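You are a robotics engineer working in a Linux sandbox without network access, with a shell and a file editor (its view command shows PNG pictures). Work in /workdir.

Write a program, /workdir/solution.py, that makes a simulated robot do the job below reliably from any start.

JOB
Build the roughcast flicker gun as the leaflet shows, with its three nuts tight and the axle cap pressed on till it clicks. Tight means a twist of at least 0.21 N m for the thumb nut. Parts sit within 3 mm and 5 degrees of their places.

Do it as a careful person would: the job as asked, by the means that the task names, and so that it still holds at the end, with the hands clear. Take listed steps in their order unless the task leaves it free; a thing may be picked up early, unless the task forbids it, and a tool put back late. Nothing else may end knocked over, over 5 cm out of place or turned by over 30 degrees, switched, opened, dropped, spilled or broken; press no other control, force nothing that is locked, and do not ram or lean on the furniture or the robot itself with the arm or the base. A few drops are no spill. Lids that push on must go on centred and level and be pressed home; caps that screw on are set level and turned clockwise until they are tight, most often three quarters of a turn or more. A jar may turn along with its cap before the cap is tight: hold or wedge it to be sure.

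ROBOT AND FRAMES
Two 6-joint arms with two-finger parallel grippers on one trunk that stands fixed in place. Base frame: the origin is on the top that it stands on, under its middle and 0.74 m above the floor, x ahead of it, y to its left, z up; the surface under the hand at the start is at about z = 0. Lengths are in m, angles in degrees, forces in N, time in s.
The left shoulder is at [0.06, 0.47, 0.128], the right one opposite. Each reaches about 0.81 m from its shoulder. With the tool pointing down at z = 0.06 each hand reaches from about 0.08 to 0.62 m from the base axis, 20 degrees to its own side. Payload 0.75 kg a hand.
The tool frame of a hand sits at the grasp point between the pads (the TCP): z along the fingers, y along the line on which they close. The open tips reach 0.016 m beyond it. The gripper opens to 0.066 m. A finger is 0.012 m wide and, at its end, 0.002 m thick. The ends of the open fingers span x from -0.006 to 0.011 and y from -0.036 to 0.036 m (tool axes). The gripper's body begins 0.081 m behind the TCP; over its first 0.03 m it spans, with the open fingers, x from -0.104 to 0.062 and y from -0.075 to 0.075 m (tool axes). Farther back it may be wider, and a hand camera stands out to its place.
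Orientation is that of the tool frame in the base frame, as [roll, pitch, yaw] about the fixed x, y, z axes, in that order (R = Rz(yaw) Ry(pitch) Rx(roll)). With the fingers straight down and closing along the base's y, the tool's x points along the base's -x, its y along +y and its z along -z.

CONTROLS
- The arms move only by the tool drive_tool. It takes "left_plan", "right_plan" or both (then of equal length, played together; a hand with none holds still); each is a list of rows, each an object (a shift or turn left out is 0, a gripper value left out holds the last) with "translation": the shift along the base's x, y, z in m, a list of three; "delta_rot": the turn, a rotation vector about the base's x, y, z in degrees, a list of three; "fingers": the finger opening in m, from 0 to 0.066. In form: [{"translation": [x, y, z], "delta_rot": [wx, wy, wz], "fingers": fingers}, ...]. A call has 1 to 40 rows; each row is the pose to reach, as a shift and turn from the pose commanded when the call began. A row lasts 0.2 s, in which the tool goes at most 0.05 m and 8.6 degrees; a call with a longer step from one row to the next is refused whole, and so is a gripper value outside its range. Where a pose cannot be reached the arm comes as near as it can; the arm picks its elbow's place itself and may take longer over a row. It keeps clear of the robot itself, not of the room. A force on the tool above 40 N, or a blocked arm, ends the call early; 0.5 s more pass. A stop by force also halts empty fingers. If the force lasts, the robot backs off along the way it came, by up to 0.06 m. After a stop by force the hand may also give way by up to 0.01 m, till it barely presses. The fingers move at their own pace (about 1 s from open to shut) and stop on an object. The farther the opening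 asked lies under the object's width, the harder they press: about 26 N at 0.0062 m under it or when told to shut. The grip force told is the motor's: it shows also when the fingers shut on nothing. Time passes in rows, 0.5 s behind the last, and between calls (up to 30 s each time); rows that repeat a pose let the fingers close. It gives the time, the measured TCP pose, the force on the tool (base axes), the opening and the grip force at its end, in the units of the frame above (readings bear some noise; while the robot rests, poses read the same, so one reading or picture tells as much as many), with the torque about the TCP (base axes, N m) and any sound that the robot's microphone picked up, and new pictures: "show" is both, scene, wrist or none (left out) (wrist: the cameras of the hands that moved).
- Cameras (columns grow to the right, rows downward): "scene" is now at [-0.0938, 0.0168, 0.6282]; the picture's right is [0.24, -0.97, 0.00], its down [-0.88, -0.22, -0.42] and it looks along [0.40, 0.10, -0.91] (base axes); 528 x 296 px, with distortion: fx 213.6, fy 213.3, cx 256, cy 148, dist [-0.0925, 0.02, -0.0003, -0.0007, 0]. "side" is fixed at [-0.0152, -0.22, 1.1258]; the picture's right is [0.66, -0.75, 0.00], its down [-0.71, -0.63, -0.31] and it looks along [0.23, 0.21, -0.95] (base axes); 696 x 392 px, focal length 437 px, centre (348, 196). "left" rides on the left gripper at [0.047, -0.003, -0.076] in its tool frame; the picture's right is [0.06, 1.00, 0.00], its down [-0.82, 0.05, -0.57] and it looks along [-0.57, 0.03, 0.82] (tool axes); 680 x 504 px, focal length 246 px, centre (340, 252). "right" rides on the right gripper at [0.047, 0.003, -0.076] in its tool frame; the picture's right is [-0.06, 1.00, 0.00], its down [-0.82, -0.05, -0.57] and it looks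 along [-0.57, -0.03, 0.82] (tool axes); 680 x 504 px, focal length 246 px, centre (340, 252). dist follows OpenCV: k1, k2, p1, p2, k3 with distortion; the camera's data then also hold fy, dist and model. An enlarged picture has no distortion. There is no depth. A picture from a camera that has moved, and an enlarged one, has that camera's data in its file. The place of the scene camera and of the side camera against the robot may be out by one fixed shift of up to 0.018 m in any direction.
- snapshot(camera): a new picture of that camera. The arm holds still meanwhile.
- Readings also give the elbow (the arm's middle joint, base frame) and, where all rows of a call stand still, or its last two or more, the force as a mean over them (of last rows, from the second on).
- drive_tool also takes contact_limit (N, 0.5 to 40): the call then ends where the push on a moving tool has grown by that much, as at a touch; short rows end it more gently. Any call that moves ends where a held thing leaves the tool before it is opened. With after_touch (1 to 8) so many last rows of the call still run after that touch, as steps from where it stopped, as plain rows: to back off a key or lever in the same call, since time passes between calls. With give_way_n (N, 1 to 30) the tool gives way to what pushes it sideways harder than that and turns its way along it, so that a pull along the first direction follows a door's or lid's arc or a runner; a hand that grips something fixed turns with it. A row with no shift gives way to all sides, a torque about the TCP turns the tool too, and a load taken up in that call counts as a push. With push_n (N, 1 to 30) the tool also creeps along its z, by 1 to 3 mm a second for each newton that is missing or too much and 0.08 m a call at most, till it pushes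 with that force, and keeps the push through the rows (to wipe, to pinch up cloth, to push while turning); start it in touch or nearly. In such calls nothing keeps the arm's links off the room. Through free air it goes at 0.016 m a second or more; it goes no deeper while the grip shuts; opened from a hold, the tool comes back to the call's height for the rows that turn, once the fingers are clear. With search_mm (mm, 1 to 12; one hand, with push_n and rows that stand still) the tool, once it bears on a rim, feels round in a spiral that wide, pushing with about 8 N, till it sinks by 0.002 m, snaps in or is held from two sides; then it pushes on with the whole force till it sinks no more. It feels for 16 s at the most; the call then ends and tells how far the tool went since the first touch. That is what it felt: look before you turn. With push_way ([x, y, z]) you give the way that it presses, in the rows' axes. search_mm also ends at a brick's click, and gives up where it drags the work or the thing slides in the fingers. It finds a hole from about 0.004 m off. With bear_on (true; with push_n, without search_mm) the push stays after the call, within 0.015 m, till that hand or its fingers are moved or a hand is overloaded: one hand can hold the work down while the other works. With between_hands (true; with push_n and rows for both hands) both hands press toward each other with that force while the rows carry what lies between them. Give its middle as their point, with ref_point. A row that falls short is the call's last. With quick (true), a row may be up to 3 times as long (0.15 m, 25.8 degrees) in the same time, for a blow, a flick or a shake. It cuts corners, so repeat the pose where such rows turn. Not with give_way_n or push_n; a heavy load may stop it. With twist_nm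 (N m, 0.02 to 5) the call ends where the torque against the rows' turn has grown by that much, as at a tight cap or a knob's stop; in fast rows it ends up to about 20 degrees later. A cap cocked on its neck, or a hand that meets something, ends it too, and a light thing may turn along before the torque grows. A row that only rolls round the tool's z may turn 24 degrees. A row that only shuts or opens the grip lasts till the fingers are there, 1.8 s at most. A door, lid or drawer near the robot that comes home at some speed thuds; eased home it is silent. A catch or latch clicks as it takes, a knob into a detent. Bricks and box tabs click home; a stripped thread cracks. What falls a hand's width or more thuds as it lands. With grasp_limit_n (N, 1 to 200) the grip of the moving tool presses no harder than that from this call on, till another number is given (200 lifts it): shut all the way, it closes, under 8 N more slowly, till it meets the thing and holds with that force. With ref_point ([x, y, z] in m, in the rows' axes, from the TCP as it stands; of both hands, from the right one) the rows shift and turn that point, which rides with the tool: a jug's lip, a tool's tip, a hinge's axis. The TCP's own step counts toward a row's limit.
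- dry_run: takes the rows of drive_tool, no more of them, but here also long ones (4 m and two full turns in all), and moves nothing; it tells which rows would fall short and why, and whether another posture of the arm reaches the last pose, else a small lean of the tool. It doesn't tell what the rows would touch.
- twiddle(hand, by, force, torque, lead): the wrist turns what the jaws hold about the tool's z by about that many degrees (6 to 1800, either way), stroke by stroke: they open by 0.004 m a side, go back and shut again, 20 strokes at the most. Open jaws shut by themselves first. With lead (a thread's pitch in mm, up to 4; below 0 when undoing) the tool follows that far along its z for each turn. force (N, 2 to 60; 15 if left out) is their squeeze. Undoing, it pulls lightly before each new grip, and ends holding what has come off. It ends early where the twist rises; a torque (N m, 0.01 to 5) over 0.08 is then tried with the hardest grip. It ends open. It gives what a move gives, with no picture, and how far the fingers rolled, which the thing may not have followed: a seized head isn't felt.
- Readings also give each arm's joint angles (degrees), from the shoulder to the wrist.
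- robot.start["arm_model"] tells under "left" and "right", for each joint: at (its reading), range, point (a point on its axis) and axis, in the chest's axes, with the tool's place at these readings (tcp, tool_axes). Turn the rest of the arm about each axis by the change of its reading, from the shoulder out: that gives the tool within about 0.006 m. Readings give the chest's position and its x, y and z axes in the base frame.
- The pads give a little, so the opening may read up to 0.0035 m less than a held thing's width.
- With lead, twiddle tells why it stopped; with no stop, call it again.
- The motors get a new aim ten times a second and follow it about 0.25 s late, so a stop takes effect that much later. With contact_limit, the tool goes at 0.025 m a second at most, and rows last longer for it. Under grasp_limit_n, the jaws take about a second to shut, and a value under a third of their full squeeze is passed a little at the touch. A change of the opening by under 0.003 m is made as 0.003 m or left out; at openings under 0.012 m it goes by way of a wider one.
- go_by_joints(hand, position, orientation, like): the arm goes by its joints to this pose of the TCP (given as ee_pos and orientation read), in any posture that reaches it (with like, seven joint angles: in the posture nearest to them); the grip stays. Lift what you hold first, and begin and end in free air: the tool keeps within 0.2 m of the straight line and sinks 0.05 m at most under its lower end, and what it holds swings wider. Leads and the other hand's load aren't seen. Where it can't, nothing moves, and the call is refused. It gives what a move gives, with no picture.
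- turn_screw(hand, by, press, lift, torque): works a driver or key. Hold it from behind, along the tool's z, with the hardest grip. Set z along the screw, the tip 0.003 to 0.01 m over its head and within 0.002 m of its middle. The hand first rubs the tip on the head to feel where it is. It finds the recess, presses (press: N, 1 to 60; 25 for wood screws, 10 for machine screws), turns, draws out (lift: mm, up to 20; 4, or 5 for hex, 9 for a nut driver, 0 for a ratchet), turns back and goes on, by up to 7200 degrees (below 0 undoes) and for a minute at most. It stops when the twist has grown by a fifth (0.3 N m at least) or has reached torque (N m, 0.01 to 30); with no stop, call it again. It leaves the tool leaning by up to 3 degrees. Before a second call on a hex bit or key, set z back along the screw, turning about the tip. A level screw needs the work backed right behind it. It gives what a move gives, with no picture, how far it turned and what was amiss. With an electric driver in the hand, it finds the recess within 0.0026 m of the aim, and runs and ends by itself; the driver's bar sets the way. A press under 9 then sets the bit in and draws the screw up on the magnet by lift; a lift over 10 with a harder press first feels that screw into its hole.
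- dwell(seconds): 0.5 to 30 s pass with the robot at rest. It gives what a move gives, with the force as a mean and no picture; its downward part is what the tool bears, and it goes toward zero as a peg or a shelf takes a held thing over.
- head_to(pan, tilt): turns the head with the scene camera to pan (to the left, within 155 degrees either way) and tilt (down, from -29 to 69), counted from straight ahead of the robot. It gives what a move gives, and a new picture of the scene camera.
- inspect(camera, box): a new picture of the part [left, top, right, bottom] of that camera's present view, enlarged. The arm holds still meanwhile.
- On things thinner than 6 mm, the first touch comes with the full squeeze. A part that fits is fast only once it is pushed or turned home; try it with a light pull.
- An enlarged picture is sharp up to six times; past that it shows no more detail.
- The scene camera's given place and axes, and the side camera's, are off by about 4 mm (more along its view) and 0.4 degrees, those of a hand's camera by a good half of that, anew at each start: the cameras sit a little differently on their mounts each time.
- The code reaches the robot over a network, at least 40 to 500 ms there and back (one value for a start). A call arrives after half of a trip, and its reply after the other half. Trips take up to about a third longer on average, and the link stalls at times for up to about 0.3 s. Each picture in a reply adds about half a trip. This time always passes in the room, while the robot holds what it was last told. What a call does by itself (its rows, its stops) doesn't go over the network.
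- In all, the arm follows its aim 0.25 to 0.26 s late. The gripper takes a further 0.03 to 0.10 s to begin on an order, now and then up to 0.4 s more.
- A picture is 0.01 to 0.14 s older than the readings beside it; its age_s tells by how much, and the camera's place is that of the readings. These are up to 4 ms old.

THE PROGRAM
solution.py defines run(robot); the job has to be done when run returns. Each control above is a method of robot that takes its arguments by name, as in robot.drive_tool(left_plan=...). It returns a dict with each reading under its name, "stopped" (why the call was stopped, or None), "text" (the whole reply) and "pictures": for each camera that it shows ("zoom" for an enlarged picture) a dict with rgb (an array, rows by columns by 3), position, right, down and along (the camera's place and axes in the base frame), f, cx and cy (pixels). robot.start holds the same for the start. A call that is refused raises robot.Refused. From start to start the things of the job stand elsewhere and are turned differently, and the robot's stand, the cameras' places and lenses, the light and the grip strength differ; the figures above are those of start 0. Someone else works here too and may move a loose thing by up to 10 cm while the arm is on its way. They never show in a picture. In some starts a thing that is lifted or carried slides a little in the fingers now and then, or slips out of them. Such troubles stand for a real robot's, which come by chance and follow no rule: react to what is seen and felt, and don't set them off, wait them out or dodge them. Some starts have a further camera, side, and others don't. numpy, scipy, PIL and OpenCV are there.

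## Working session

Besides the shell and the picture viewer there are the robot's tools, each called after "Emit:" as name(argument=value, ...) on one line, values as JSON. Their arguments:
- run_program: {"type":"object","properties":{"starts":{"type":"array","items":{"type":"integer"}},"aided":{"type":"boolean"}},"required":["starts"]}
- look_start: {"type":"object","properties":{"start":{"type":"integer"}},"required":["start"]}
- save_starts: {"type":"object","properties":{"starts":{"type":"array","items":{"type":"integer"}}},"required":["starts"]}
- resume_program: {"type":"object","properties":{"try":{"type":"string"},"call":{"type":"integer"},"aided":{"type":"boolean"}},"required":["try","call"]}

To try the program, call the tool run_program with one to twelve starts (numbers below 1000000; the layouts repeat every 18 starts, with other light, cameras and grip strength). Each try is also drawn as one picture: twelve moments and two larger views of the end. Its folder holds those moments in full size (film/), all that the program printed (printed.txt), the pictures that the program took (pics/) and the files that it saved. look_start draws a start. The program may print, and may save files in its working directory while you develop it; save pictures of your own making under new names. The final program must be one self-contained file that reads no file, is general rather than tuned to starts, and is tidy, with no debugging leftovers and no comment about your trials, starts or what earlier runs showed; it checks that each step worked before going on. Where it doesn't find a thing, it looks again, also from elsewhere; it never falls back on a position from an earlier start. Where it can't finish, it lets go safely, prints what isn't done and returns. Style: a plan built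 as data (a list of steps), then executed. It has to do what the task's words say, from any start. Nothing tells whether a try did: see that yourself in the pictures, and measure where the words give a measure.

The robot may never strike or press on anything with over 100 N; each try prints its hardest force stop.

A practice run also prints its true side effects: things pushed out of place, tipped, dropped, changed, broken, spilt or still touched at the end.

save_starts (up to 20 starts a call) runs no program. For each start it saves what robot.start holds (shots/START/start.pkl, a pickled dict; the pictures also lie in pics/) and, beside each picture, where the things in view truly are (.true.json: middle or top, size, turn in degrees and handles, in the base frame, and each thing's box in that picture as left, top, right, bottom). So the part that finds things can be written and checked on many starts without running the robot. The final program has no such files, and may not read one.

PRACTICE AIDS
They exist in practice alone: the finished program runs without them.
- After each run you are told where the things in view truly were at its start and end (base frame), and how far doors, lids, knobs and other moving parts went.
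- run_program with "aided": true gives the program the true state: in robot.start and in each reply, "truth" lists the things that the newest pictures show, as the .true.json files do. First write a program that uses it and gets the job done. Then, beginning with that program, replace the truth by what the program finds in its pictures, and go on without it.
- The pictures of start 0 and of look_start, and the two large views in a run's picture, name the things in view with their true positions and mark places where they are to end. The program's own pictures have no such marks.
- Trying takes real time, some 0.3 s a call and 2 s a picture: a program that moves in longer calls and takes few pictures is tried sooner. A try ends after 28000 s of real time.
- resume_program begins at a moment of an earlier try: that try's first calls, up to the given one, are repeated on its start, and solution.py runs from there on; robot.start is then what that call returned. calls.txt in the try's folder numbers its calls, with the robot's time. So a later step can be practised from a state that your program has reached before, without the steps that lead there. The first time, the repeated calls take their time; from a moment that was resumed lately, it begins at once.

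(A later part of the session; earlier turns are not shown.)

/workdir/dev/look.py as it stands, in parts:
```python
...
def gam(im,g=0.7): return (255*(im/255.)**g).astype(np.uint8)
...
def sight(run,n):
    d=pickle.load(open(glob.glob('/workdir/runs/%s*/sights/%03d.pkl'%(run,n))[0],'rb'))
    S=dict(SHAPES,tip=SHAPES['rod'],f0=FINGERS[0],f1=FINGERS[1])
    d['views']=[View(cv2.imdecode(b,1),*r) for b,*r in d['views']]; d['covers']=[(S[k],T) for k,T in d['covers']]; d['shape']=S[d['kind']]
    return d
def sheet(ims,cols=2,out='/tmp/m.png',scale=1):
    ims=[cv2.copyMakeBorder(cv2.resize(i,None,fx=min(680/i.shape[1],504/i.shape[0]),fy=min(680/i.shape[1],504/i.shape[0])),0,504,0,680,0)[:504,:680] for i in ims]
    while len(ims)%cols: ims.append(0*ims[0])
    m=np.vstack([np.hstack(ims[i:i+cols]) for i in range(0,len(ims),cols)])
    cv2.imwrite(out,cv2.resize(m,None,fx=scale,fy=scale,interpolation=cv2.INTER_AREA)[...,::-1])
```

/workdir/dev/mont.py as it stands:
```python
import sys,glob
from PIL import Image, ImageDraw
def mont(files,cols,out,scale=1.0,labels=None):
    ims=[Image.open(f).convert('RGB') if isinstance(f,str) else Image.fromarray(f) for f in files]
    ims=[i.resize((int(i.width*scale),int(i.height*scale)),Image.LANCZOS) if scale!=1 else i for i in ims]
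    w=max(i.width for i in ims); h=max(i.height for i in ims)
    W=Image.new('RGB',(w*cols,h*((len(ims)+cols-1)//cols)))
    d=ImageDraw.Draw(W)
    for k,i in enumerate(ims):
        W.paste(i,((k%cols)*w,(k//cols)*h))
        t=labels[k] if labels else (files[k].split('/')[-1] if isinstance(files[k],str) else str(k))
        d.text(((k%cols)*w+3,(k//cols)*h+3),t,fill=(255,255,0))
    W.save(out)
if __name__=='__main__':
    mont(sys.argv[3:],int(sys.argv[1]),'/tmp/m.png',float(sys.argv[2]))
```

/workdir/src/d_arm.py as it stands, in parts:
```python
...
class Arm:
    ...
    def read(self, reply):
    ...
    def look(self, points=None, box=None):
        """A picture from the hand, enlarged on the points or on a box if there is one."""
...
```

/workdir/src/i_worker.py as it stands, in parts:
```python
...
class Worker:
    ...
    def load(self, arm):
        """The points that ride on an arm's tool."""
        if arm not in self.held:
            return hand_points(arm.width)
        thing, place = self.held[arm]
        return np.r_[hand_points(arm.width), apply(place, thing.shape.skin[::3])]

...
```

```bash
cd /workdir && python3 - <<'E'
exec(open('/workdir/dev/look.py').read())
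ims=[gam(sight('029_start21',n)['views'][0].rgb,0.55) for n in (251,252,253,254)]
sheet(ims,2,scale=0.75)
st,log=pickle.load(open('/workdir/runs/029_start21/log.pkl','rb'))
for k in range(1327,1345):
    r=log[k][3]
    if r.get('truth'): print(k+1,[(t['name'][:7],(np.array(t['centre'])*1000).round().tolist(),t['yaw'],(np.array(t['foot_top_z'])*1000).round().tolist()) for t in r['truth'] if t['name']=='upper side plate' or t['name']=='thumb nut' and t['centre'][2]>0.1 and t['centre'][1]<0.06],r['left_joint angles'] if 'left_joint angles' in r else '')
print([t for t in log[1327][3]['truth'] if 'nut' in t['name']][0])
E
```

```text
1328 [('upper s', [341.0, 27.0, 130.0], -85.0, [116.0, 143.0]), ('thumb n', [409.0, 8.0, 135.0], -24.0, [128.0, 142.0])] [51.9, 47.1, 0.0, 32.9, 1.6, 94.1, 165.2]
1329 [('upper s', [341.0, 27.0, 130.0], -85.0, [116.0, 143.0]), ('thumb n', [409.0, 8.0, 135.0], -24.0, [128.0, 142.0])] [52.2, 47.1, 0.0, 32.9, 1.5, 94.2, 164.8]
1330 [('upper s', [341.0, 27.0, 130.0], -85.0, [116.0, 144.0]), ('thumb n', [409.0, 8.0, 135.0], -164.0, [128.0, 142.0])] [52.6, 47.0, 0.0, 33.5, 0.4, 93.6, 20.6]
1331 [('upper s', [341.0, 27.0, 130.0], -85.0, [116.0, 144.0]), ('thumb n', [409.0, 8.0, 135.0], -163.0, [128.0, 142.0])] [52.9, 46.9, 0.0, 33.5, 2.0, 92.9, 21.9]
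1332 [('upper s', [341.0, 27.0, 130.0], -85.0, [116.0, 143.0]), ('thumb n', [409.0, 8.0, 135.0], -163.0, [128.0, 142.0])] [52.8, 45.0, 0.0, 34.1, 2.7, 93.4, 23.1]
1333 [('upper s', [341.0, 27.0, 130.0], -85.0, [116.0, 143.0]), ('thumb n', [409.0, 8.0, 135.0], -163.0, [128.0, 142.0])] [52.8, 44.9, 0.0, 34.7, 2.6, 92.8, 23.1]
1334 [('upper s', [341.0, 27.0, 130.0], -85.0, [116.0, 143.0]), ('thumb n', [409.0, 8.0, 135.0], -163.0, [128.0, 142.0])] [52.8, 44.9, 0.0, 33.8, 2.7, 93.6, 165.4]
1335 [('upper s', [341.0, 27.0, 130.0], -85.0, [116.0, 143.0]), ('thumb n', [409.0, 8.0, 135.0], -163.0, [128.0, 142.0])] 
1336 [('upper s', [341.0, 27.0, 130.0], -85.0, [116.0, 143.0]), ('thumb n', [409.0, 8.0, 135.0], -163.0, [128.0, 142.0])] 
1337 [('upper s', [341.0, 27.0, 130.0], -85.0, [116.0, 143.0]), ('thumb n', [409.0, 8.0, 135.0], -163.0, [128.0, 142.0])] [52.1, 45.4, 0.0, 35.7, 1.5, 92.4, 165.0]
1338 [('upper s', [341.0, 27.0, 130.0], -85.0, [116.0, 143.0]), ('thumb n', [409.0, 8.0, 135.0], -163.0, [128.0, 142.0])] [52.1, 45.7, 0.0, 35.4, 1.4, 93.1, 165.0]
1339 [('upper s', [340.0, 28.0, 130.0], -84.0, [116.0, 144.0]), ('thumb n', [409.0, 9.0, 134.0], -102.0, [127.0, 141.0])] [52.2, 46.7, 0.0, 34.0, 1.8, 93.4, -117.1]
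1340 [('upper s', [340.0, 30.0, 130.0], -83.0, [116.0, 144.0]), ('thumb n', [409.0, 12.0, 134.0], -99.0, [127.0, 141.0])] [52.4, 46.6, 0.0, 34.2, 2.2, 91.3, -116.3]
1341 [('upper s', [332.0, 33.0, 135.0], -81.0, [115.0, 155.0]), ('thumb n', [401.0, 19.0, 143.0], -97.0, [135.0, 151.0])] [52.5, 46.4, 0.0, 32.5, 2.6, 95.1, -114.8]
1342 [('upper s', [334.0, 34.0, 134.0], -80.0, [116.0, 151.0]), ('thumb n', [404.0, 20.0, 140.0], -96.0, [133.0, 148.0])] [52.3, 46.7, 0.0, 32.5, 2.6, 95.0, -114.8]
1343 [('upper s', [340.0, 36.0, 130.0], -79.0, [116.0, 143.0]), ('thumb n', [410.0, 24.0, 134.0], 79.0, [127.0, 141.0])] [52.2, 46.4, 0.0, 32.2, 2.7, 95.3, 165.5]
1344 [('upper s', [340.0, 36.0, 130.0], -79.0, [116.0, 143.0]), ('thumb n', [410.0, 24.0, 134.0], 79.0, [127.0, 141.0])] 
1345 [('upper s', [340.0, 36.0, 130.0], -79.0, [116.0, 143.0]), ('thumb n', [410.0, 24.0, 134.0], 79.0, [127.0, 141.0])] 
{'name': 'thumb nut', 'centre': [0.409, 0.008, 0.135], 'size': [0.028, 0.028, 0.014], 'yaw': -24.0, 'tilt': 0, 'foot_top_z': [0.128, 0.142]}
```

View /tmp/m.png

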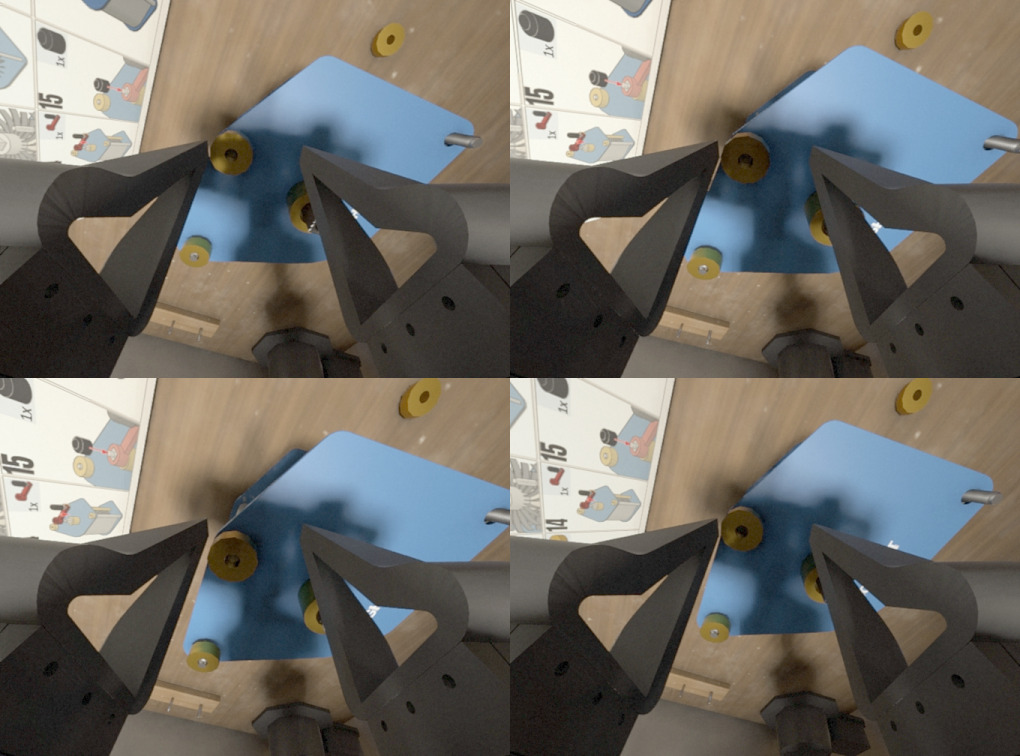

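```bash
cd /workdir && grep -h -B5 -m2 "TROUBLE crank" runs/029_start20/trace.txt | cut -c1-150; echo; grep -h -B4 -m1 "TROUBLE crank" runs/029_start18/trace.txt | cut -c1-150; echo; grep -h -B4 -m1 "TROUBLE second wheel" runs/029_start22/trace.txt | cut -c1-150; echo; grep -h -B2 -A2 "TROUBLE set on" runs/029_start18/trace.txt | cut -c1-150; grep -h -B3 -A2 "TROUBLE bring" runs/029_start23/trace.txt | cut -c1-150;  grep -h -B2 -A2 "TROUBLE third sp" runs/029_start19/trace.txt | cut -c1-150; grep -h "survey" runs/029_start22/trace.txt | head -8| cut -c1-100,600-900; grep -h -A3 "STATE s20" runs/029_start22/trace.txt | cut -c1-200
```

```text
914 1465s tighten -27.55 0.33 25.20 [1.9 1.4 3.6]
915 1466s tighten -23.46 0.44 25.20 [ 0.4 -1.9  3.4]
917 1469s STATE s19 917
917 1469s detour crank 8.47 (left 5.42 <160.0 -40.0 0.0 y-88.9 t0.0>)
922 1488s sight#162 crank <483.0 97.0 4.9 y-83.5 t0.6> d [6.2 6.3 4.8 0.4 0.5 0.8] m 0.67/0.61 seen 0.98
922 1488s TROUBLE crank the crank has moved
935 1492s survey#163 gone new missing []
935 1492s == crank left 4.55 <483.0 97.0 4.9 y-83.5 t0.6> <-1.0 1.0 24.6 y-45.0 t160.0> 0 0.00
939 1501s sight#164 crank <483.9 98.1 5.3 y-83.3 t1.0> d [-1.   1.   0.4  0.4  0.1  0.2] m 0.66/0.57 seen 0.98
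942 1506s at grip [   9.46 -153.69 -233.9 ] [  -2.4  -138.8  -242.5   -11.14   14.8   -37.68]
943 1507s shut 0.00 [  -2.22 -137.8  -242.02  -11.05   14.76  -37.69]
944 1509s TROUBLE crank the fingers did not close on the crank

844 1210s == crank left 5.04 <440.0 40.2 0.0 y-86.9 t0.0> <-1.0 1.0 24.6 y-45.0 t160.0> 0 0.00
849 1223s sight#133 crank <440.6 41.4 4.3 y-86.0 t0.9> d [-1.1  0.6  4.3  0.6  0.6  0.9] m 0.56/0.52 seen 0.83
852 1226s at grip [ 0.75 -0.55  2.95] [-2.52  4.28 -4.36 -0.26 -0.07 -0.1 ]
853 1228s shut 0.00 [-3.79  5.99 -5.1  -0.83 -0.14 -0.01]
854 1230s TROUBLE crank the fingers did not close on the crank

185 326s == second wheel left 1.60 <203.4 356.8 0.0 y55.4 t0.0> <-0.5 -0.3 27.6 y-150.0 t170.0> -180 30.00
190 338s sight#26 wheel <202.7 357.3 0.6 y58.8 t0.2> d [-0.   0.8  0.6 -0.1  0.1  3.5] m 0.79/0.71 seen 0.96
193 342s at grip [ -1.68   1.69 -15.85] [ -1.55   1.48 -15.67  -0.13   0.06   0.14]
194 344s shut 0.00 [ -2.12   0.59 -14.76   0.03  -0.23   0.33]
195 345s TROUBLE second wheel the fingers did not close on the wheel

503 770s == set on the second nut left 0.69 <121.0 30.7 0.0 y0.2 t0.0> <-0.1 -0.5 20.1 y-105.0 t170.0> -240 0.00
507 775s sight#93 nut <121.4 30.0 -0.7 y4.7 t0.1> d [ 0.3 -0.7 -0.8  0.1 -0.   4.5] m 0.43/0.41 seen 1.00
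507 775s TROUBLE set on the second nut the nut is not where it was
520 782s survey#94 gone new (nut <121.0 30.6 0.0 y2.8 t0.0>) missing []
520 782s == set on the second nut left 0.57 <121.0 30.6 0.0 y2.8 t0.0> <-0.1 -0.5 20.1 y-105.0 t170.0> -240 0.00
66 98s STATE s0 66
66 98s detour crank inf (left 2.72 <160.0 -40.0 0.0 y-130.0 t0.0>)
71 137s sight#2 crank <514.4 16.1 5.6 y-85.8 t0.7> d [40.7 12.1  5.6  0.1  0.7  3.3] m 0.38/0.06 seen 0.43
71 137s TROUBLE bring the crank within reach the crank is not where it was
84 145s survey#3 gone new (crank <486.8 115.0 0.0 y-91.4 t0.0>) missing []
84 145s STATE s1 84
329 580s == third spacer right 1.73 <393.9 -334.1 0.0 y0.0 t0.0> <-1.0 -1.0 20.6 y45.0 t160.0> 105 0.00
334 591s sight#62 spacer <384.7 -284.4 0.4 y0.0 t1.1> d [-9.2 49.7  0.4 -1.  -0.6  0. ] m 0.64/0.59 seen 0.74
334 591s TROUBLE third spacer the spacer has moved
347 597s survey#63 gone new missing []
347 597s == third spacer right 1.65 <384.7 -284.4 0.4 y0.0 t1.1> <-1.2 -0.7 20.6 y30.0 t160.0> 120 0.00
66 114s survey#1 gone new (leaflet <535.6 -6.2 0.0 y0.3 t0.0>) (frame <339.8 33.4 -0.0 y-92.7 t0.0>).7 0.0 y0.5 t0.0>) (nut <157.2 -41.5 -0.0 y-2.8 t0.0>) (cap <571.9 -339.6 -0.0 y0.0 t0.0>) missing ['spacer']
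208 351s survey#27 gone new missing ['spacer']
231 378s survey#29 gone new missing ['spacer']
261 432s survey#36 gone new missing ['spacer']
268 445s survey#37 gone new (spacer <430.9 -372.1 0.0 y0.0 t0.0>) missing ['spacer']
322 540s survey#50 gone new missing ['spacer']
329 552s survey#51 gone new missing ['spacer']
335 563s survey#52 gone new (spacer <605.8 -287.0 -0.0 y0.0 t0.0>) missing []
907 1437s STATE s20 907
907 1437s detour cap inf None
907 1437s TROUBLE axle cap there is no way to take it
920 1474s survey#143 gone new missing []
```

```bash
cd /workdir && wc -l src/*.py dev/*.py && cat src/a_geometry.py src/b_parts.py
```

```text
   197 src/a_geometry.py
    60 src/b_parts.py
   278 src/c_vision.py
   255 src/d_arm.py
   111 src/e_rig.py
   131 src/f_survey.py
    69 src/g_space.py
   187 src/h_grips.py
   186 src/i_worker.py
   316 src/j_job.py
    80 dev/base0.py
     7 dev/build.py
    94 dev/dims.py
    24 dev/dry.py
     1 dev/full.py
     8 dev/lg.py
    70 dev/logger.py
    50 dev/look.py
    17 dev/meas.py
    15 dev/mont.py
    47 dev/ortho.py
    31 dev/reg5.py
    10 dev/sets.py
     8 dev/show.py
     8 dev/steps.py
     9 dev/tr.py
    11 dev/truth.py
  2280 total
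"""Builds the roughcast flicker gun. Lengths are in mm and angles in degrees; poses are 4x4 matrices."""
import contextlib
import functools
import itertools
from collections import namedtuple

import cv2
import numpy as np
from numpy.linalg import inv, norm
from scipy.optimize import least_squares
from scipy.spatial import ConvexHull, cKDTree
from scipy.spatial.transform import Rotation

cv2.setNumThreads(1)


class Trouble(Exception):
    """A step did not come out as it should."""


class Lost(Trouble):
    """A part is no longer in the hand."""


# ---------------------------------------------------------------- geometry

def shift(x=0.0, y=0.0, z=0.0):
    T = np.eye(4)
    T[:3, 3] = x, y, z
    return T


def turn(axis, angle):
    i, j = {'x': (1, 2), 'y': (2, 0), 'z': (0, 1)}[axis]
    T = np.eye(4)
    T[i, i] = T[j, j] = np.cos(np.radians(angle))
    T[j, i] = np.sin(np.radians(angle))
    T[i, j] = -T[j, i]
    return T


def twist(v):
    """The pose for a shift v[:3] and a rotation vector v[3:]."""
    T = shift(*v[:3])
    T[:3, :3] = cv2.Rodrigues(np.radians(np.array(v[3:], float)))[0]
    return T


def untwist(T):
    return np.r_[T[:3, 3], Rotation.from_matrix(T[:3, :3]).as_rotvec(degrees=True)]


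def apply(T, points):
    return np.asarray(points, float) @ T[:3, :3].T + T[:3, 3]


def upright(x, y, z=0.0, yaw=0.0):
    return shift(x, y, z) @ turn('z', yaw)


def yaw_of(T):
    return np.degrees(np.arctan2(T[1, 0] - T[0, 1], T[0, 0] + T[1, 1]))


def tilt_of(T):
    return np.degrees(np.arccos(np.clip(T[2, 2], -1, 1)))


def wrap(angle, period=360):
    return (angle + period / 2) % period - period / 2


def unit(v):
    return v / np.maximum(norm(v, axis=-1, keepdims=True), 1e-9)


def polar(radius, angle):
    a = np.radians(angle)
    return np.stack([radius * np.cos(a), radius * np.sin(a)], -1)


def level(points, z):
    points = np.asarray(points, float)
    return np.c_[points, np.full(len(points), z)]


def circle(radius, z, at=(0, 0), n=32):
    return level(polar(radius, np.arange(n) * 360 / n) + at, z)


def square(width, z):
    ring = circle(1, 0)[:, :2]
    return level(ring / abs(ring).max(1, keepdims=True) * width / 2, z)


def lathe(profile, at=(0, 0), n=32):
    return [circle(r, z, at, n) for r, z in profile]


def tube(outer, inner, z0, z1, at=(0, 0), n=32):
    return lathe([(inner, z0), (outer, z0), (outer, z1), (inner, z1)], at, n)


def slab(outline, z0, z1):
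    middle = np.tile(np.mean(outline, 0), (len(outline), 1))
    return [level(middle, z0), level(outline, z0), level(outline, z1), level(middle, z1)]


def box(x0, x1, y0, y1, z0, z1):
    return slab([(x0, y0), (x1, y0), (x1, y1), (x0, y1)], z0, z1)


def strip(path, thickness, z0, z1):
    """An upright wall along a path."""
    path = np.asarray(path, float)
    side = unit(np.gradient(path, axis=0))[:, ::-1] * (thickness / 2, -thickness / 2)
    middle, outline = np.r_[path, path[::-1]], np.r_[path + side, (path - side)[::-1]]
    return [level(middle, z0), level(outline, z0), level(outline, z1), level(middle, z1)]


class Shape:
    """A body made of lofts (closed rows of rings). Only the first `drawn` lofts give edges to look for."""

    def __init__(self, lofts, drawn=None, gap=3.0):
        quads, ends, sides = [], [], []
        for k, rings in enumerate(lofts):
            a = np.array(rings, float)
            b, d = np.roll(a, -1, 1), np.roll(a, -1, 0)
            q = np.stack([a, b, np.roll(b, -1, 0), d], 2)
            n = unit(np.cross(q[:, :, 2] - q[:, :, 0], q[:, :, 3] - q[:, :, 1]))
            quads.append(q.reshape(-1, 4, 3))
            if drawn is None or k < drawn:
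                for axis, other in ((0, b), (1, d)):
                    ends.append(np.stack([a, other], 2).reshape(-1, 2, 3))
                    sides.append(np.stack([n, np.roll(n, 1, axis)], 2).reshape(-1, 2, 3))
        count = sum(map(len, quads[:drawn]))
        quads, ends, sides = map(np.concatenate, (quads, ends, sides))
        area = np.cross(quads[:, 2] - quads[:, 0], quads[:, 3] - quads[:, 1])
        real = norm(area, axis=1) > 1e-6
        self.quads, self.normals = quads[real], unit(area[real])
        bend = (sides[:, 0] * sides[:, 1]).sum(1)
        real = (norm(ends[:, 1] - ends[:, 0], axis=1) > 1e-3) & (norm(sides, axis=2).min(1) > 0.5) & (bend < 0.99999)
        self.ends, self.sides, self.sharp = ends[real], sides[real], bend[real] < 0.8
        corners = self.quads.reshape(-1, 3)
        self.low, self.high = corners.min(0), corners.max(0)
        self.middle = (self.low + self.high) / 2
        self.radius = norm(corners - self.middle, axis=1).max()
        self.hull = corners[ConvexHull(corners).vertices]
        size = norm(area, axis=1) * (np.arange(len(area)) < count)
        faces = quads[np.searchsorted(np.cumsum(size), (np.arange(40) + 0.5) / 40 * size.sum())]
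        self.dots = (faces * np.random.default_rng(0).dirichlet((3, 3, 3, 3), 40)[..., None]).sum(1)
        self.gap, self._skin = gap, None

    @property
    def skin(self):
        """Points spread over the surface."""
        if self._skin is None:
            points, gap = [], self.gap
            for a, b, c, d in self.quads:
                u = np.linspace(0, 1, 2 + int(max(norm(b - a), norm(c - d)) / gap * 1.5))[:, None, None]
                v = np.linspace(0, 1, 2 + int(max(norm(d - a), norm(c - b)) / gap * 1.5))[None, :, None]
                points.append(((a + (b - a) * u) * (1 - v) + (d + (c - d) * u) * v).reshape(-1, 3))
            points = np.concatenate(points)
            self._skin = points[np.unique(np.round(points / gap), axis=0, return_index=True)[1]]
        return self._skin

    def hides(self, eye, points, slack=0.6):
        """Which points lie behind the body, seen from the eye (both in the body's frame)."""
        rays = points - eye
        reach = norm(rays, axis=1)
        rays = rays / reach[:, None]
        along = rays @ (self.middle - eye)
        near = (norm(self.middle - eye) ** 2 - along ** 2 < self.radius ** 2) & (along - self.radius < reach)
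        hidden = np.zeros(len(points), bool)
        if near.any():
            q = self.quads - eye
            depth = (q[:, 0] * self.normals).sum(1)
            front = depth < 0
            q, d = q[front], rays[near].astype(np.float32)
            hit = (d * (reach[near, None] - slack).astype(np.float32)) @ (self.normals[front] / depth[front, None]).T.astype(np.float32) > 1
            for k in range(4):
                hit &= d @ unit(np.cross(q[:, k], q[:, (k + 1) % 4])).T.astype(np.float32) <= 0
            hidden[near] = hit.any(1)
        return hidden

    def contour(self, eye, spacing):
        """Points and directions along the edges and outlines that face the eye (in the body's frame)."""
        facing = ((eye - self.ends[:, :1]) * self.sides).sum(2) > 0
        ends = self.ends[(facing.any(1) & self.sharp) | (facing[:, 0] != facing[:, 1])]
        span = ends[:, 1] - ends[:, 0]
        seen = norm(np.cross(span, unit(ends.mean(1) - eye)), axis=1) + 1e-9
        total = np.cumsum(seen)
        s = np.arange(spacing / 2, total[-1], spacing)
        k = np.searchsorted(total, s)
        points = ends[k, 1] - span[k] * ((total[k] - s) / seen[k])[:, None]
        keep = ~self.hides(eye, points)
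        return points[keep], unit(span[k][keep])
# ---------------------------------------------------------------- the kit and the hand

ROD_A, ROD_B, ROD_C, PIN_D = (-85.2, 75.0), (19.0, 71.1), (80.1, -73.6), (59.0, 12.1)
BASE_TOP, PIN_TOP, ROD_TOP, SHAFT_TOP, AXLE_TOP = 4.0, 115.2, 137.2, 160.0, 169.0
PITCH = 1.25
OUTLINE = np.concatenate([polar(r, np.arange(a, b + 1, 15)) + at for at, r, a, b in (
    (ROD_A, 19.9, 90, 195), ((0, 0), 76, 210, 255), (ROD_C, 13.8, 270, 360),
    ((81.8, 30), 12.1, 0, 60), (ROD_B, 13.8, 60, 90))])
HOOD_WALL = np.r_[polar(66.1, np.linspace(75, 270, 27)), [(40, -66.1), (80, -66.1)]]


def rod(at, radius, top, tip, taper, foot=BASE_TOP):
    return lathe([(0, foot), (radius, foot), (radius, top - taper), (tip, top), (0, top)], at, 16)


def keyed_hub(radius, height):
    return [square(14.8, 0), circle(radius, 0), circle(radius, height), square(14.8, height)]


def taper(*sections):
    """A loft through rectangles (x0, x1, y0, y1, z), z rising."""
    rings = [level([(x0, y0), (x1, y0), (x1, y1), (x0, y1)], z) for x0, x1, y0, y1, z in sections]
    return [np.tile(rings[0].mean(0), (4, 1))] + rings + [np.tile(rings[-1].mean(0), (4, 1))]


RODS = [rod((0, 0), 4, AXLE_TOP, 2.55, 2.2), rod(PIN_D, 3, PIN_TOP, 1.58, 4.6)] + [
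    rod(at, 4, ROD_TOP, 3.05, 1.8) for at in (ROD_A, ROD_B, ROD_C)]
SHAPES = {
    'frame': Shape([slab(OUTLINE, 0, BASE_TOP)] + RODS),
    'shaft': Shape([[circle(4.6, 0), circle(13, 0), circle(13, 3), square(13.6, 3), square(13.6, 155.8),
                     circle(4.6, 155.8)]]),
    'wheel': Shape([keyed_hub(16, 18), tube(51, 16, 0, 8, n=24)], drawn=1),
    'spacer': Shape([tube(15, 10.3, 0, 12, n=24)]),
    'handle': Shape([lathe([(4.55, 0), (12, 0), (14.7, 28), (15.6, 56.3), (14.7, 84.6), (12, 112.6), (4.55, 112.6)],
                           n=24)]),
    'bar': Shape([tube(6.8, 3.4, 0, 111, n=24)]),
    'hood': Shape([strip(HOOD_WALL, 1.8, 0, 113)] + [tube(7.5, 4.7, 0, 113, at, 16) for at in (ROD_B, ROD_C)]),
    'plate': Shape([slab(OUTLINE, 0, 4), tube(18, 10.7, 4, 26, n=24)] + [
        lathe([(4.8, 0), (5.3, 0), (5.3, 4.01), (4.8, 4.02)], at, 16) for at in (ROD_A, ROD_B, ROD_C)]),
    'nut': Shape([tube(14, 4.45, 4, 14, n=12), tube(8, 4.45, 0, 4, n=12)], drawn=1),
    'rod': Shape([rod((0, 0), 4, ROD_TOP, 3.05, 1.8, 121)]),
    'axle': Shape([rod((0, 0), 4, AXLE_TOP, 2.55, 2.2, SHAFT_TOP)]),
    'crank': Shape([keyed_hub(14.8, 14), box(13, 73, -7.5, 7.5, 0, 6),
                    lathe([(0, 6), (6, 6), (6, 12), (10.8, 17), (10.8, 47), (8.5, 50), (0, 50)], (66, 0), 20)]),
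    'cap': Shape([lathe([(0, 0), (10, 0), (10, 13), (6, 15), (0, 16)], n=24)]),
    'rack': Shape([box(-27.5, 27.5, -100, 100, 0, 14)] + [lathe([(0, 14), (3, 14), (3, 44), (0, 44)], (0, y), 8)
                                                       for y in (-65, 0, 65)], drawn=1),
    'leaflet': Shape([taper((0, 8, -212, 212, 0), (149, 157, -212, 212, 257))], gap=8),
    'post': Shape([lathe([(0, 0), (52, 0), (52, 62), (34, 70), (34, 110), (0, 120)], n=16),
                   taper((-24, 24, -24, 24, 110), (-150, -100, -24, 24, 500))], gap=8),
}

FINGER = (-28, 33, 7, 28, -55), (-22.5, 19.5, 5.9, 23, -40), (-1.6, 8.1, 0, 2, 16)
FINGER_FOOT = -24, 24, -4, 30, -81, -55
FINGERS = (Shape([taper(*FINGER), box(*FINGER_FOOT)], drawn=1),
           Shape([taper(*[(x0, x1, -y1, -y0, z) for x0, x1, y0, y1, z in FINGER]),
                  box(*FINGER_FOOT[:2], -FINGER_FOOT[3], -FINGER_FOOT[2], *FINGER_FOOT[4:])], drawn=1))
PALM = Shape([box(-27, 27, -78, 78, -112, -79), box(24, 65, -15, 15, -98, -68), box(-35, 35, -39, 39, -215, -112),
              taper((-78, -24, -33, 33, -143), (-115, -24, -33, 33, -110), (-107, -82, -33, 33, -80))], gap=7)
STAND = Shape([lathe([(0, 0), (112, 0), (112, 22), (75, 70), (75, 190), (0, 190)], n=12)])
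```

```bash
cd /workdir && cat src/c_vision.py
```

```text
# ---------------------------------------------------------------- vision

TABLE = (-60, 840), (-680, 840)


class Fit(namedtuple('Fit', 'pose score firm seen spread')):
    @property
    def merit(self):
        return self.score + self.firm

    @property
    def sure(self):
        return self.merit > 1.02

    @property
    def likely(self):
        return self.merit > 0.85


def best_of(*fits):
    return max(fits, key=lambda found: found.merit)


def sample(image, uv, mode=cv2.INTER_LINEAR):
    flat = uv.reshape(-1, uv.shape[-2], 2).astype(np.float32)
    return cv2.remap(image, flat, None, mode).reshape(uv.shape[:-1] + image.shape[2:])


def meet(pose, rays, z=0.0):
    rays = rays @ pose[:3, :3].T
    return pose[:3, 3] + rays * ((z - pose[2, 3]) / np.minimum(rays[:, 2:], -1e-3))


class View:
    """A pinhole picture and the pose of its camera (x right, y down, z along)."""

    def __init__(self, rgb, pose, f, cx, cy):
        self.rgb, self.pose, self.f, self.cx, self.cy = rgb, pose, f, cx, cy
        self.size = np.array(rgb.shape[1::-1])
        self.cache = {}

    def moved(self, T):
        view = View(self.rgb, T @ self.pose, self.f, self.cx, self.cy)
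        view.cache = self.cache
        return view

    def project(self, points):
        c = (points - self.pose[:3, 3]) @ self.pose[:3, :3]
        return c[..., :2] / np.maximum(c[..., 2:], 1e-3) * self.f + (self.cx - 0.5, self.cy - 0.5)

    def rays(self, uv):
        """Directions through pixels, in the camera's frame."""
        return np.c_[(uv - (self.cx - 0.5, self.cy - 0.5)) / self.f, np.ones(len(uv))]

    def ground(self, uv, z=0.0):
        """Where the rays through pixels meet a level plane."""
        return meet(self.pose, self.rays(uv), z)

    def shows(self, points, border=3):
        uv = self.project(points)
        return ((uv > border) & (uv < self.size - 1 - border)).all(-1)

    def clear(self, points, covers, border=3):
        """Which points are in the picture, with none of the covers (shapes with their poses) before them."""
        keep = self.shows(points, border)
        keep[keep] = self.rgb[tuple(self.project(points[keep]).astype(int).T[::-1])].any(1)
        for shape, pose in covers:
            keep[keep] = ~shape.hides(apply(inv(pose), self.pose[:3, 3]), apply(inv(pose), points[keep]))
        return keep

    def grain(self, point):
        """Millimetres a pixel at a point."""
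        return max(apply(inv(self.pose), point)[2], 30) / self.f

    def gradients(self, step=1):
        """Doubled-angle colour gradients and the energy to set them against, at 1/step of the size."""
        if ('gradients', step) not in self.cache:
            image = self.rgb.astype(np.float32)
            if step > 1:
                image = cv2.resize(image, None, fx=1 / step, fy=1 / step, interpolation=cv2.INTER_AREA)
            image = cv2.GaussianBlur(image, (0, 0), 0.8)
            gx, gy = cv2.Scharr(image, -1, 1, 0, scale=1 / 32), cv2.Scharr(image, -1, 0, 1, scale=1 / 32)
            add = np.ones((1, 3), np.float32)
            xx, yy, xy = (cv2.transform(a, add) for a in (gx * gx, gy * gy, gx * gy))
            energy, light = xx + yy, cv2.transform(image, add / 3)
            noise = np.median(energy[::4, ::4][light[::4, ::4] > 0])
            floor = 2 * noise + (0.03 * light) ** 2 + 0.5
            self.cache['gradients', step] = cv2.merge([xx - yy, 2 * xy, floor, energy])
        return self.cache['gradients', step]

    def directions(self, step):
        """Edge directions regardless of contrast, spread over about `step` pixels."""
        if ('directions', step) not in self.cache:
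            base = max(step // 2, 1)
            g = self.gradients(base)
            field = g[..., :2] / (g[..., 2] + cv2.GaussianBlur(g[..., 3], (0, 0), 1.5))[..., None]
            self.cache['directions', step] = cv2.GaussianBlur(field, (0, 0), 0.6 * step / base), base
        return self.cache['directions', step]

    def contour(self, shape, T, covers, gap):
        """The edge points of a shape that this view shows, about `gap` pixels apart, in the shape's frame."""
        eye = self.pose[:3, 3]
        points, ways = shape.contour(apply(inv(T), eye), gap * self.grain(apply(T, shape.middle)))
        keep = self.clear(apply(T, points), covers)
        return points[keep], ways[keep]

    def normals(self, T, points, ways):
        uv = self.project(apply(T, points))
        return uv, unit(self.project(apply(T, points + 0.05 * ways)) - uv)[:, ::-1] * (1, -1)

    def peaks(self, uv, normals, span):
        """Offsets and weights of the edges that cross each point's normal."""
        offsets = np.arange(-span - 1, span + 2)
        g = sample(self.gradients(), uv[:, None] + offsets[:, None] * normals[:, None], cv2.INTER_CUBIC)
        along = np.sqrt(np.maximum((g[..., :2] * doubled(normals)[:, None]).sum(2), 0))
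        a, b, c = along[:, :-2], along[:, 1:-1], along[:, 2:]
        peak = (b > a) & (b >= c)
        place = offsets[1:-1] + np.where(peak, 0.5 * (a - c) / np.minimum(a - 2 * b + c, -1e-6), 0)
        against = abs(g[:, 1:-1, 3]) + abs(g[:, 1:-1, 2]) + 0.05 * along.max(1, keepdims=True) ** 2 + 1e-6
        return place, peak * np.minimum(b * b / against, 1) ** 2


def table_points(gap):
    x, y = np.meshgrid(*[np.arange(high - gap / 2, low, -gap) for low, high in TABLE], indexing='ij')
    return np.stack([x, y, 0 * x], -1)


def from_above(views):
    """Joins views from one place into one that looks straight down from there, with 1 mm a pixel on the table."""
    eye, ground = views[0].pose[:3, 3], table_points(1)
    total, weight = np.zeros(ground.shape, np.float32), np.zeros(ground.shape[:2], np.float32)
    for view in views:
        uv = view.project(ground)
        share = np.clip(np.minimum(uv, view.size - 1 - uv).min(-1) - 1, 0, 12).astype(np.float32)
        total += sample(view.rgb, uv, cv2.INTER_CUBIC) * share[..., None]
        weight += share
    return View((total / np.maximum(weight, 1e-3)[..., None]).astype(np.uint8), shift(*eye) @ turn('z', -90) @ turn('x', 180),
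                eye[2], TABLE[1][1] - eye[1], TABLE[0][1] - eye[0])


def doubled(normals):
    return np.c_[normals[:, 0] ** 2 - normals[:, 1] ** 2, 2 * normals[:, 0] * normals[:, 1]]


def fit(shape, guess, sigma, views, covers=(), pivot=None, count=260):
    """Fits a shape's pose to the edges in the views.

    sigma is the doubt in the guess: shifts along and turns about the shape's axes, at the pivot.
    The score is the share of the expected edges that were found, `firm` that share among the edges of the
    worst direction, and `seen` the share in sight.
    """
    sigma = np.asarray(sigma, float)
    at = shift(*(shape.middle if pivot is None else pivot))
    start, back = guess @ at, inv(at)

    def pose(x):
        return start @ twist(x * sigma) @ back

    def edges(x, count):
        found, share, T = [], 0, pose(x)
        for view in views:
            grain = view.grain(apply(T, shape.middle))
            whole = len(shape.contour(apply(inv(T), view.pose[:3, 3]), shape.radius / 8)[0]) * shape.radius / 8 / grain
            gap = max(min(whole, 4000) / count, 1.5)
            points, ways = view.contour(shape, T, covers, gap)
            if len(points) >= 8:
                found.append((view, points, ways))
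                share = max(share, len(points) * gap / whole)
        return found, share

    def linear(x, found):
        for view, points, ways in found:
            uv, normals = view.normals(pose(x), points, ways)
            slopes = np.stack([view.project(apply(pose(x + d), points)) - uv for d in np.eye(6) * 0.01], 2) / 0.01
            yield view, uv, normals, slopes, (slopes * normals[:, :, None]).sum(1)

    def search(x, reach):
        """The best cells of a grid over the region x + reach * [-1, 1]^6, and the region of one cell."""
        rows = list(linear(x, found))
        across = np.concatenate([r[4] for r in rows]) @ reach
        _, size, axes = np.linalg.svd(across / np.sqrt(len(across)), full_matrices=False)
        step = 1
        while np.prod(2 * np.round(size / step) + 1) > 2500:
            step *= 2
        counts = np.round(size / step)
        cell = reach @ axes.T / np.maximum(size / step, 1)
        grid = np.stack(np.meshgrid(*[np.arange(-n, n + 1) for n in counts]), -1).reshape(-1, 6) @ cell.T
        score = 0
        for view, uv, normals, slopes, _ in rows:
            field, base = view.directions(min(step, 16))
            moved = (uv + 0.5 + (grid @ slopes.reshape(-1, 6).T).reshape(len(grid), -1, 2)) / base - 0.5
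            score = score + sample(field, moved).reshape(len(grid), -1) @ doubled(normals).ravel()
        score = score / len(across) - 0.002 / np.sqrt(step) * ((x + grid) ** 2).sum(1)
        return x + grid[score.argmax()], 1.5 * cell, step

    def refine(x, spans):
        for span in spans:
            rows = list(linear(x, found))
            place, weight = map(np.concatenate, zip(*[r[0].peaks(r[1], r[2], span) for r in rows]))
            across, index, d = np.concatenate([r[4] for r in rows]), np.arange(len(place)), np.zeros(6)
            trust = min(1, 60 / len(place))
            for width in np.geomspace(span / 2, max(span / 5, 0.7), 5):
                miss = place - (across @ d)[:, None]
                w = weight * np.exp(-0.5 * (miss / width) ** 2)
                k = w.argmax(1)
                w, miss = w[index, k], miss[index, k]
                info = across.T * (w * trust / width ** 2) @ across + np.eye(6)
                d += np.linalg.solve(info, across.T @ (w * trust / width ** 2 * miss) - x - d)
            x = x + d
        miss = place - (across @ d)[:, None]
        met = (np.sqrt(weight) * np.exp(-0.5 * (miss / 1.2) ** 2)).max(1)
        facing = (np.concatenate([r[2] for r in rows]) @ polar(1, np.arange(0, 180, 5)).T) ** 4
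        return x, met.mean(), (met @ facing / (facing.sum(0) + 1e-6)).min(), info

    x, reach = np.zeros(6), 2.5 * np.eye(6)
    for _ in range(6):
        found, share = edges(x, count // 2)
        if not found:
            return Fit(guess, 0.0, 0.0, 0.0, sigma)
        x, reach, step = search(x, reach)
        if step <= 2:
            break
    found, share = edges(x, count)
    if not found:
        return Fit(guess, 0.0, 0.0, 0.0, sigma)
    x, score, firm, info = refine(x, (7, 4, 3))
    return Fit(pose(x), score, firm, share, np.sqrt(np.diag(inv(info))) * sigma)


def wood_grain(rgb, valid):
    """The fine texture of a picture, and where it has the colour that most of it has."""
    light = np.log(rgb.astype(np.float32).mean(2) + 8)
    soft = np.log(cv2.GaussianBlur(rgb.astype(np.float32), (0, 0), 1.5) + 4)
    hue = soft[..., ::2] - soft[..., 1:2]
    valid = valid & (light > np.log(30))
    wood = valid & (norm(hue - np.median(hue[valid], 0), axis=2) < 0.2) if valid.any() else valid
    return cv2.GaussianBlur(light, (0, 0), 0.9) - cv2.GaussianBlur(light, (0, 0), 3), wood.astype(np.float32)


def match_table(view, overview, half=18):
    """Pairs of rays, of a hand's view and of the overview, that meet on the table top."""
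    if 'grain' not in overview.cache:
        overview.cache['grain'] = wood_grain(overview.rgb, overview.rgb.any(2))
    texture, bare = overview.cache['grain']
    centre = overview.project(view.ground(np.array([[view.cx, 0.75 * view.cy]]))[0])
    low, high = np.maximum(centre - 260, 0).astype(int), np.minimum(centre + 260, overview.size).astype(int)
    if (high - low).min() < 100:
        return None
    pixels = np.stack(np.meshgrid(*map(np.arange, low, high)), -1)
    ground = overview.ground(pixels.reshape(-1, 2)).reshape(pixels.shape[:2] + (3,))
    steep = unit(view.pose[:3, 3] - ground)[..., 2] > 0.6
    for reach, stride, slack in ((55, 20, 5), (9, 20, 1.5), (3, 14, 0.8)):
        uv = view.project(ground)
        mine, wood = wood_grain(sample(view.rgb, uv, cv2.INTER_CUBIC), view.shows(ground) & steep)
        wood, pairs = cv2.blur(wood, (2 * half + 5,) * 2), []
        for i, j in itertools.product(*[range(half, n - half, stride) for n in mine.shape]):
            corner = np.maximum(pixels[i, j] - half - reach, 0)
            window = texture[corner[1]:pixels[i, j, 1] + half + reach + 1, corner[0]:pixels[i, j, 0] + half + reach + 1]
            if wood[i, j] < 0.95:
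                continue
            likeness = cv2.matchTemplate(window, mine[i - half:i + half + 1, j - half:j + half + 1], cv2.TM_CCOEFF_NORMED)
            _, best, _, (u, v) = cv2.minMaxLoc(likeness)
            found = corner + half + (u, v)
            if best > 0.4 and 0 < u < likeness.shape[1] - 1 and 0 < v < likeness.shape[0] - 1 and bare[found[1], found[0]]:
                a, b = np.array([likeness[v, u - 1], likeness[v - 1, u]]), np.array([likeness[v, u + 1], likeness[v + 1, u]])
                pairs.append((uv[i, j], ground[i, j, :2], found + 0.5 * (a - b) / np.minimum(a - 2 * best + b, -1e-6)))
        if len(pairs) < 12:
            return None
        own, here, there = map(np.array, zip(*pairs))
        target = overview.ground(there)[:, :2]
        good = cv2.findHomography(here, target, cv2.RANSAC, slack)[1].ravel() > 0
        if good.sum() < 12:
            return None
        rays, pose = view.rays(own[good]), view.pose
        x = least_squares(lambda x: np.r_[(meet(pose @ twist(x), rays)[:, :2] - target[good]).ravel(), x / 10],
                          np.zeros(6), loss='soft_l1').x
        view = view.moved(pose @ twist(x) @ inv(pose))
    return rays, overview.rays(there[good])
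```

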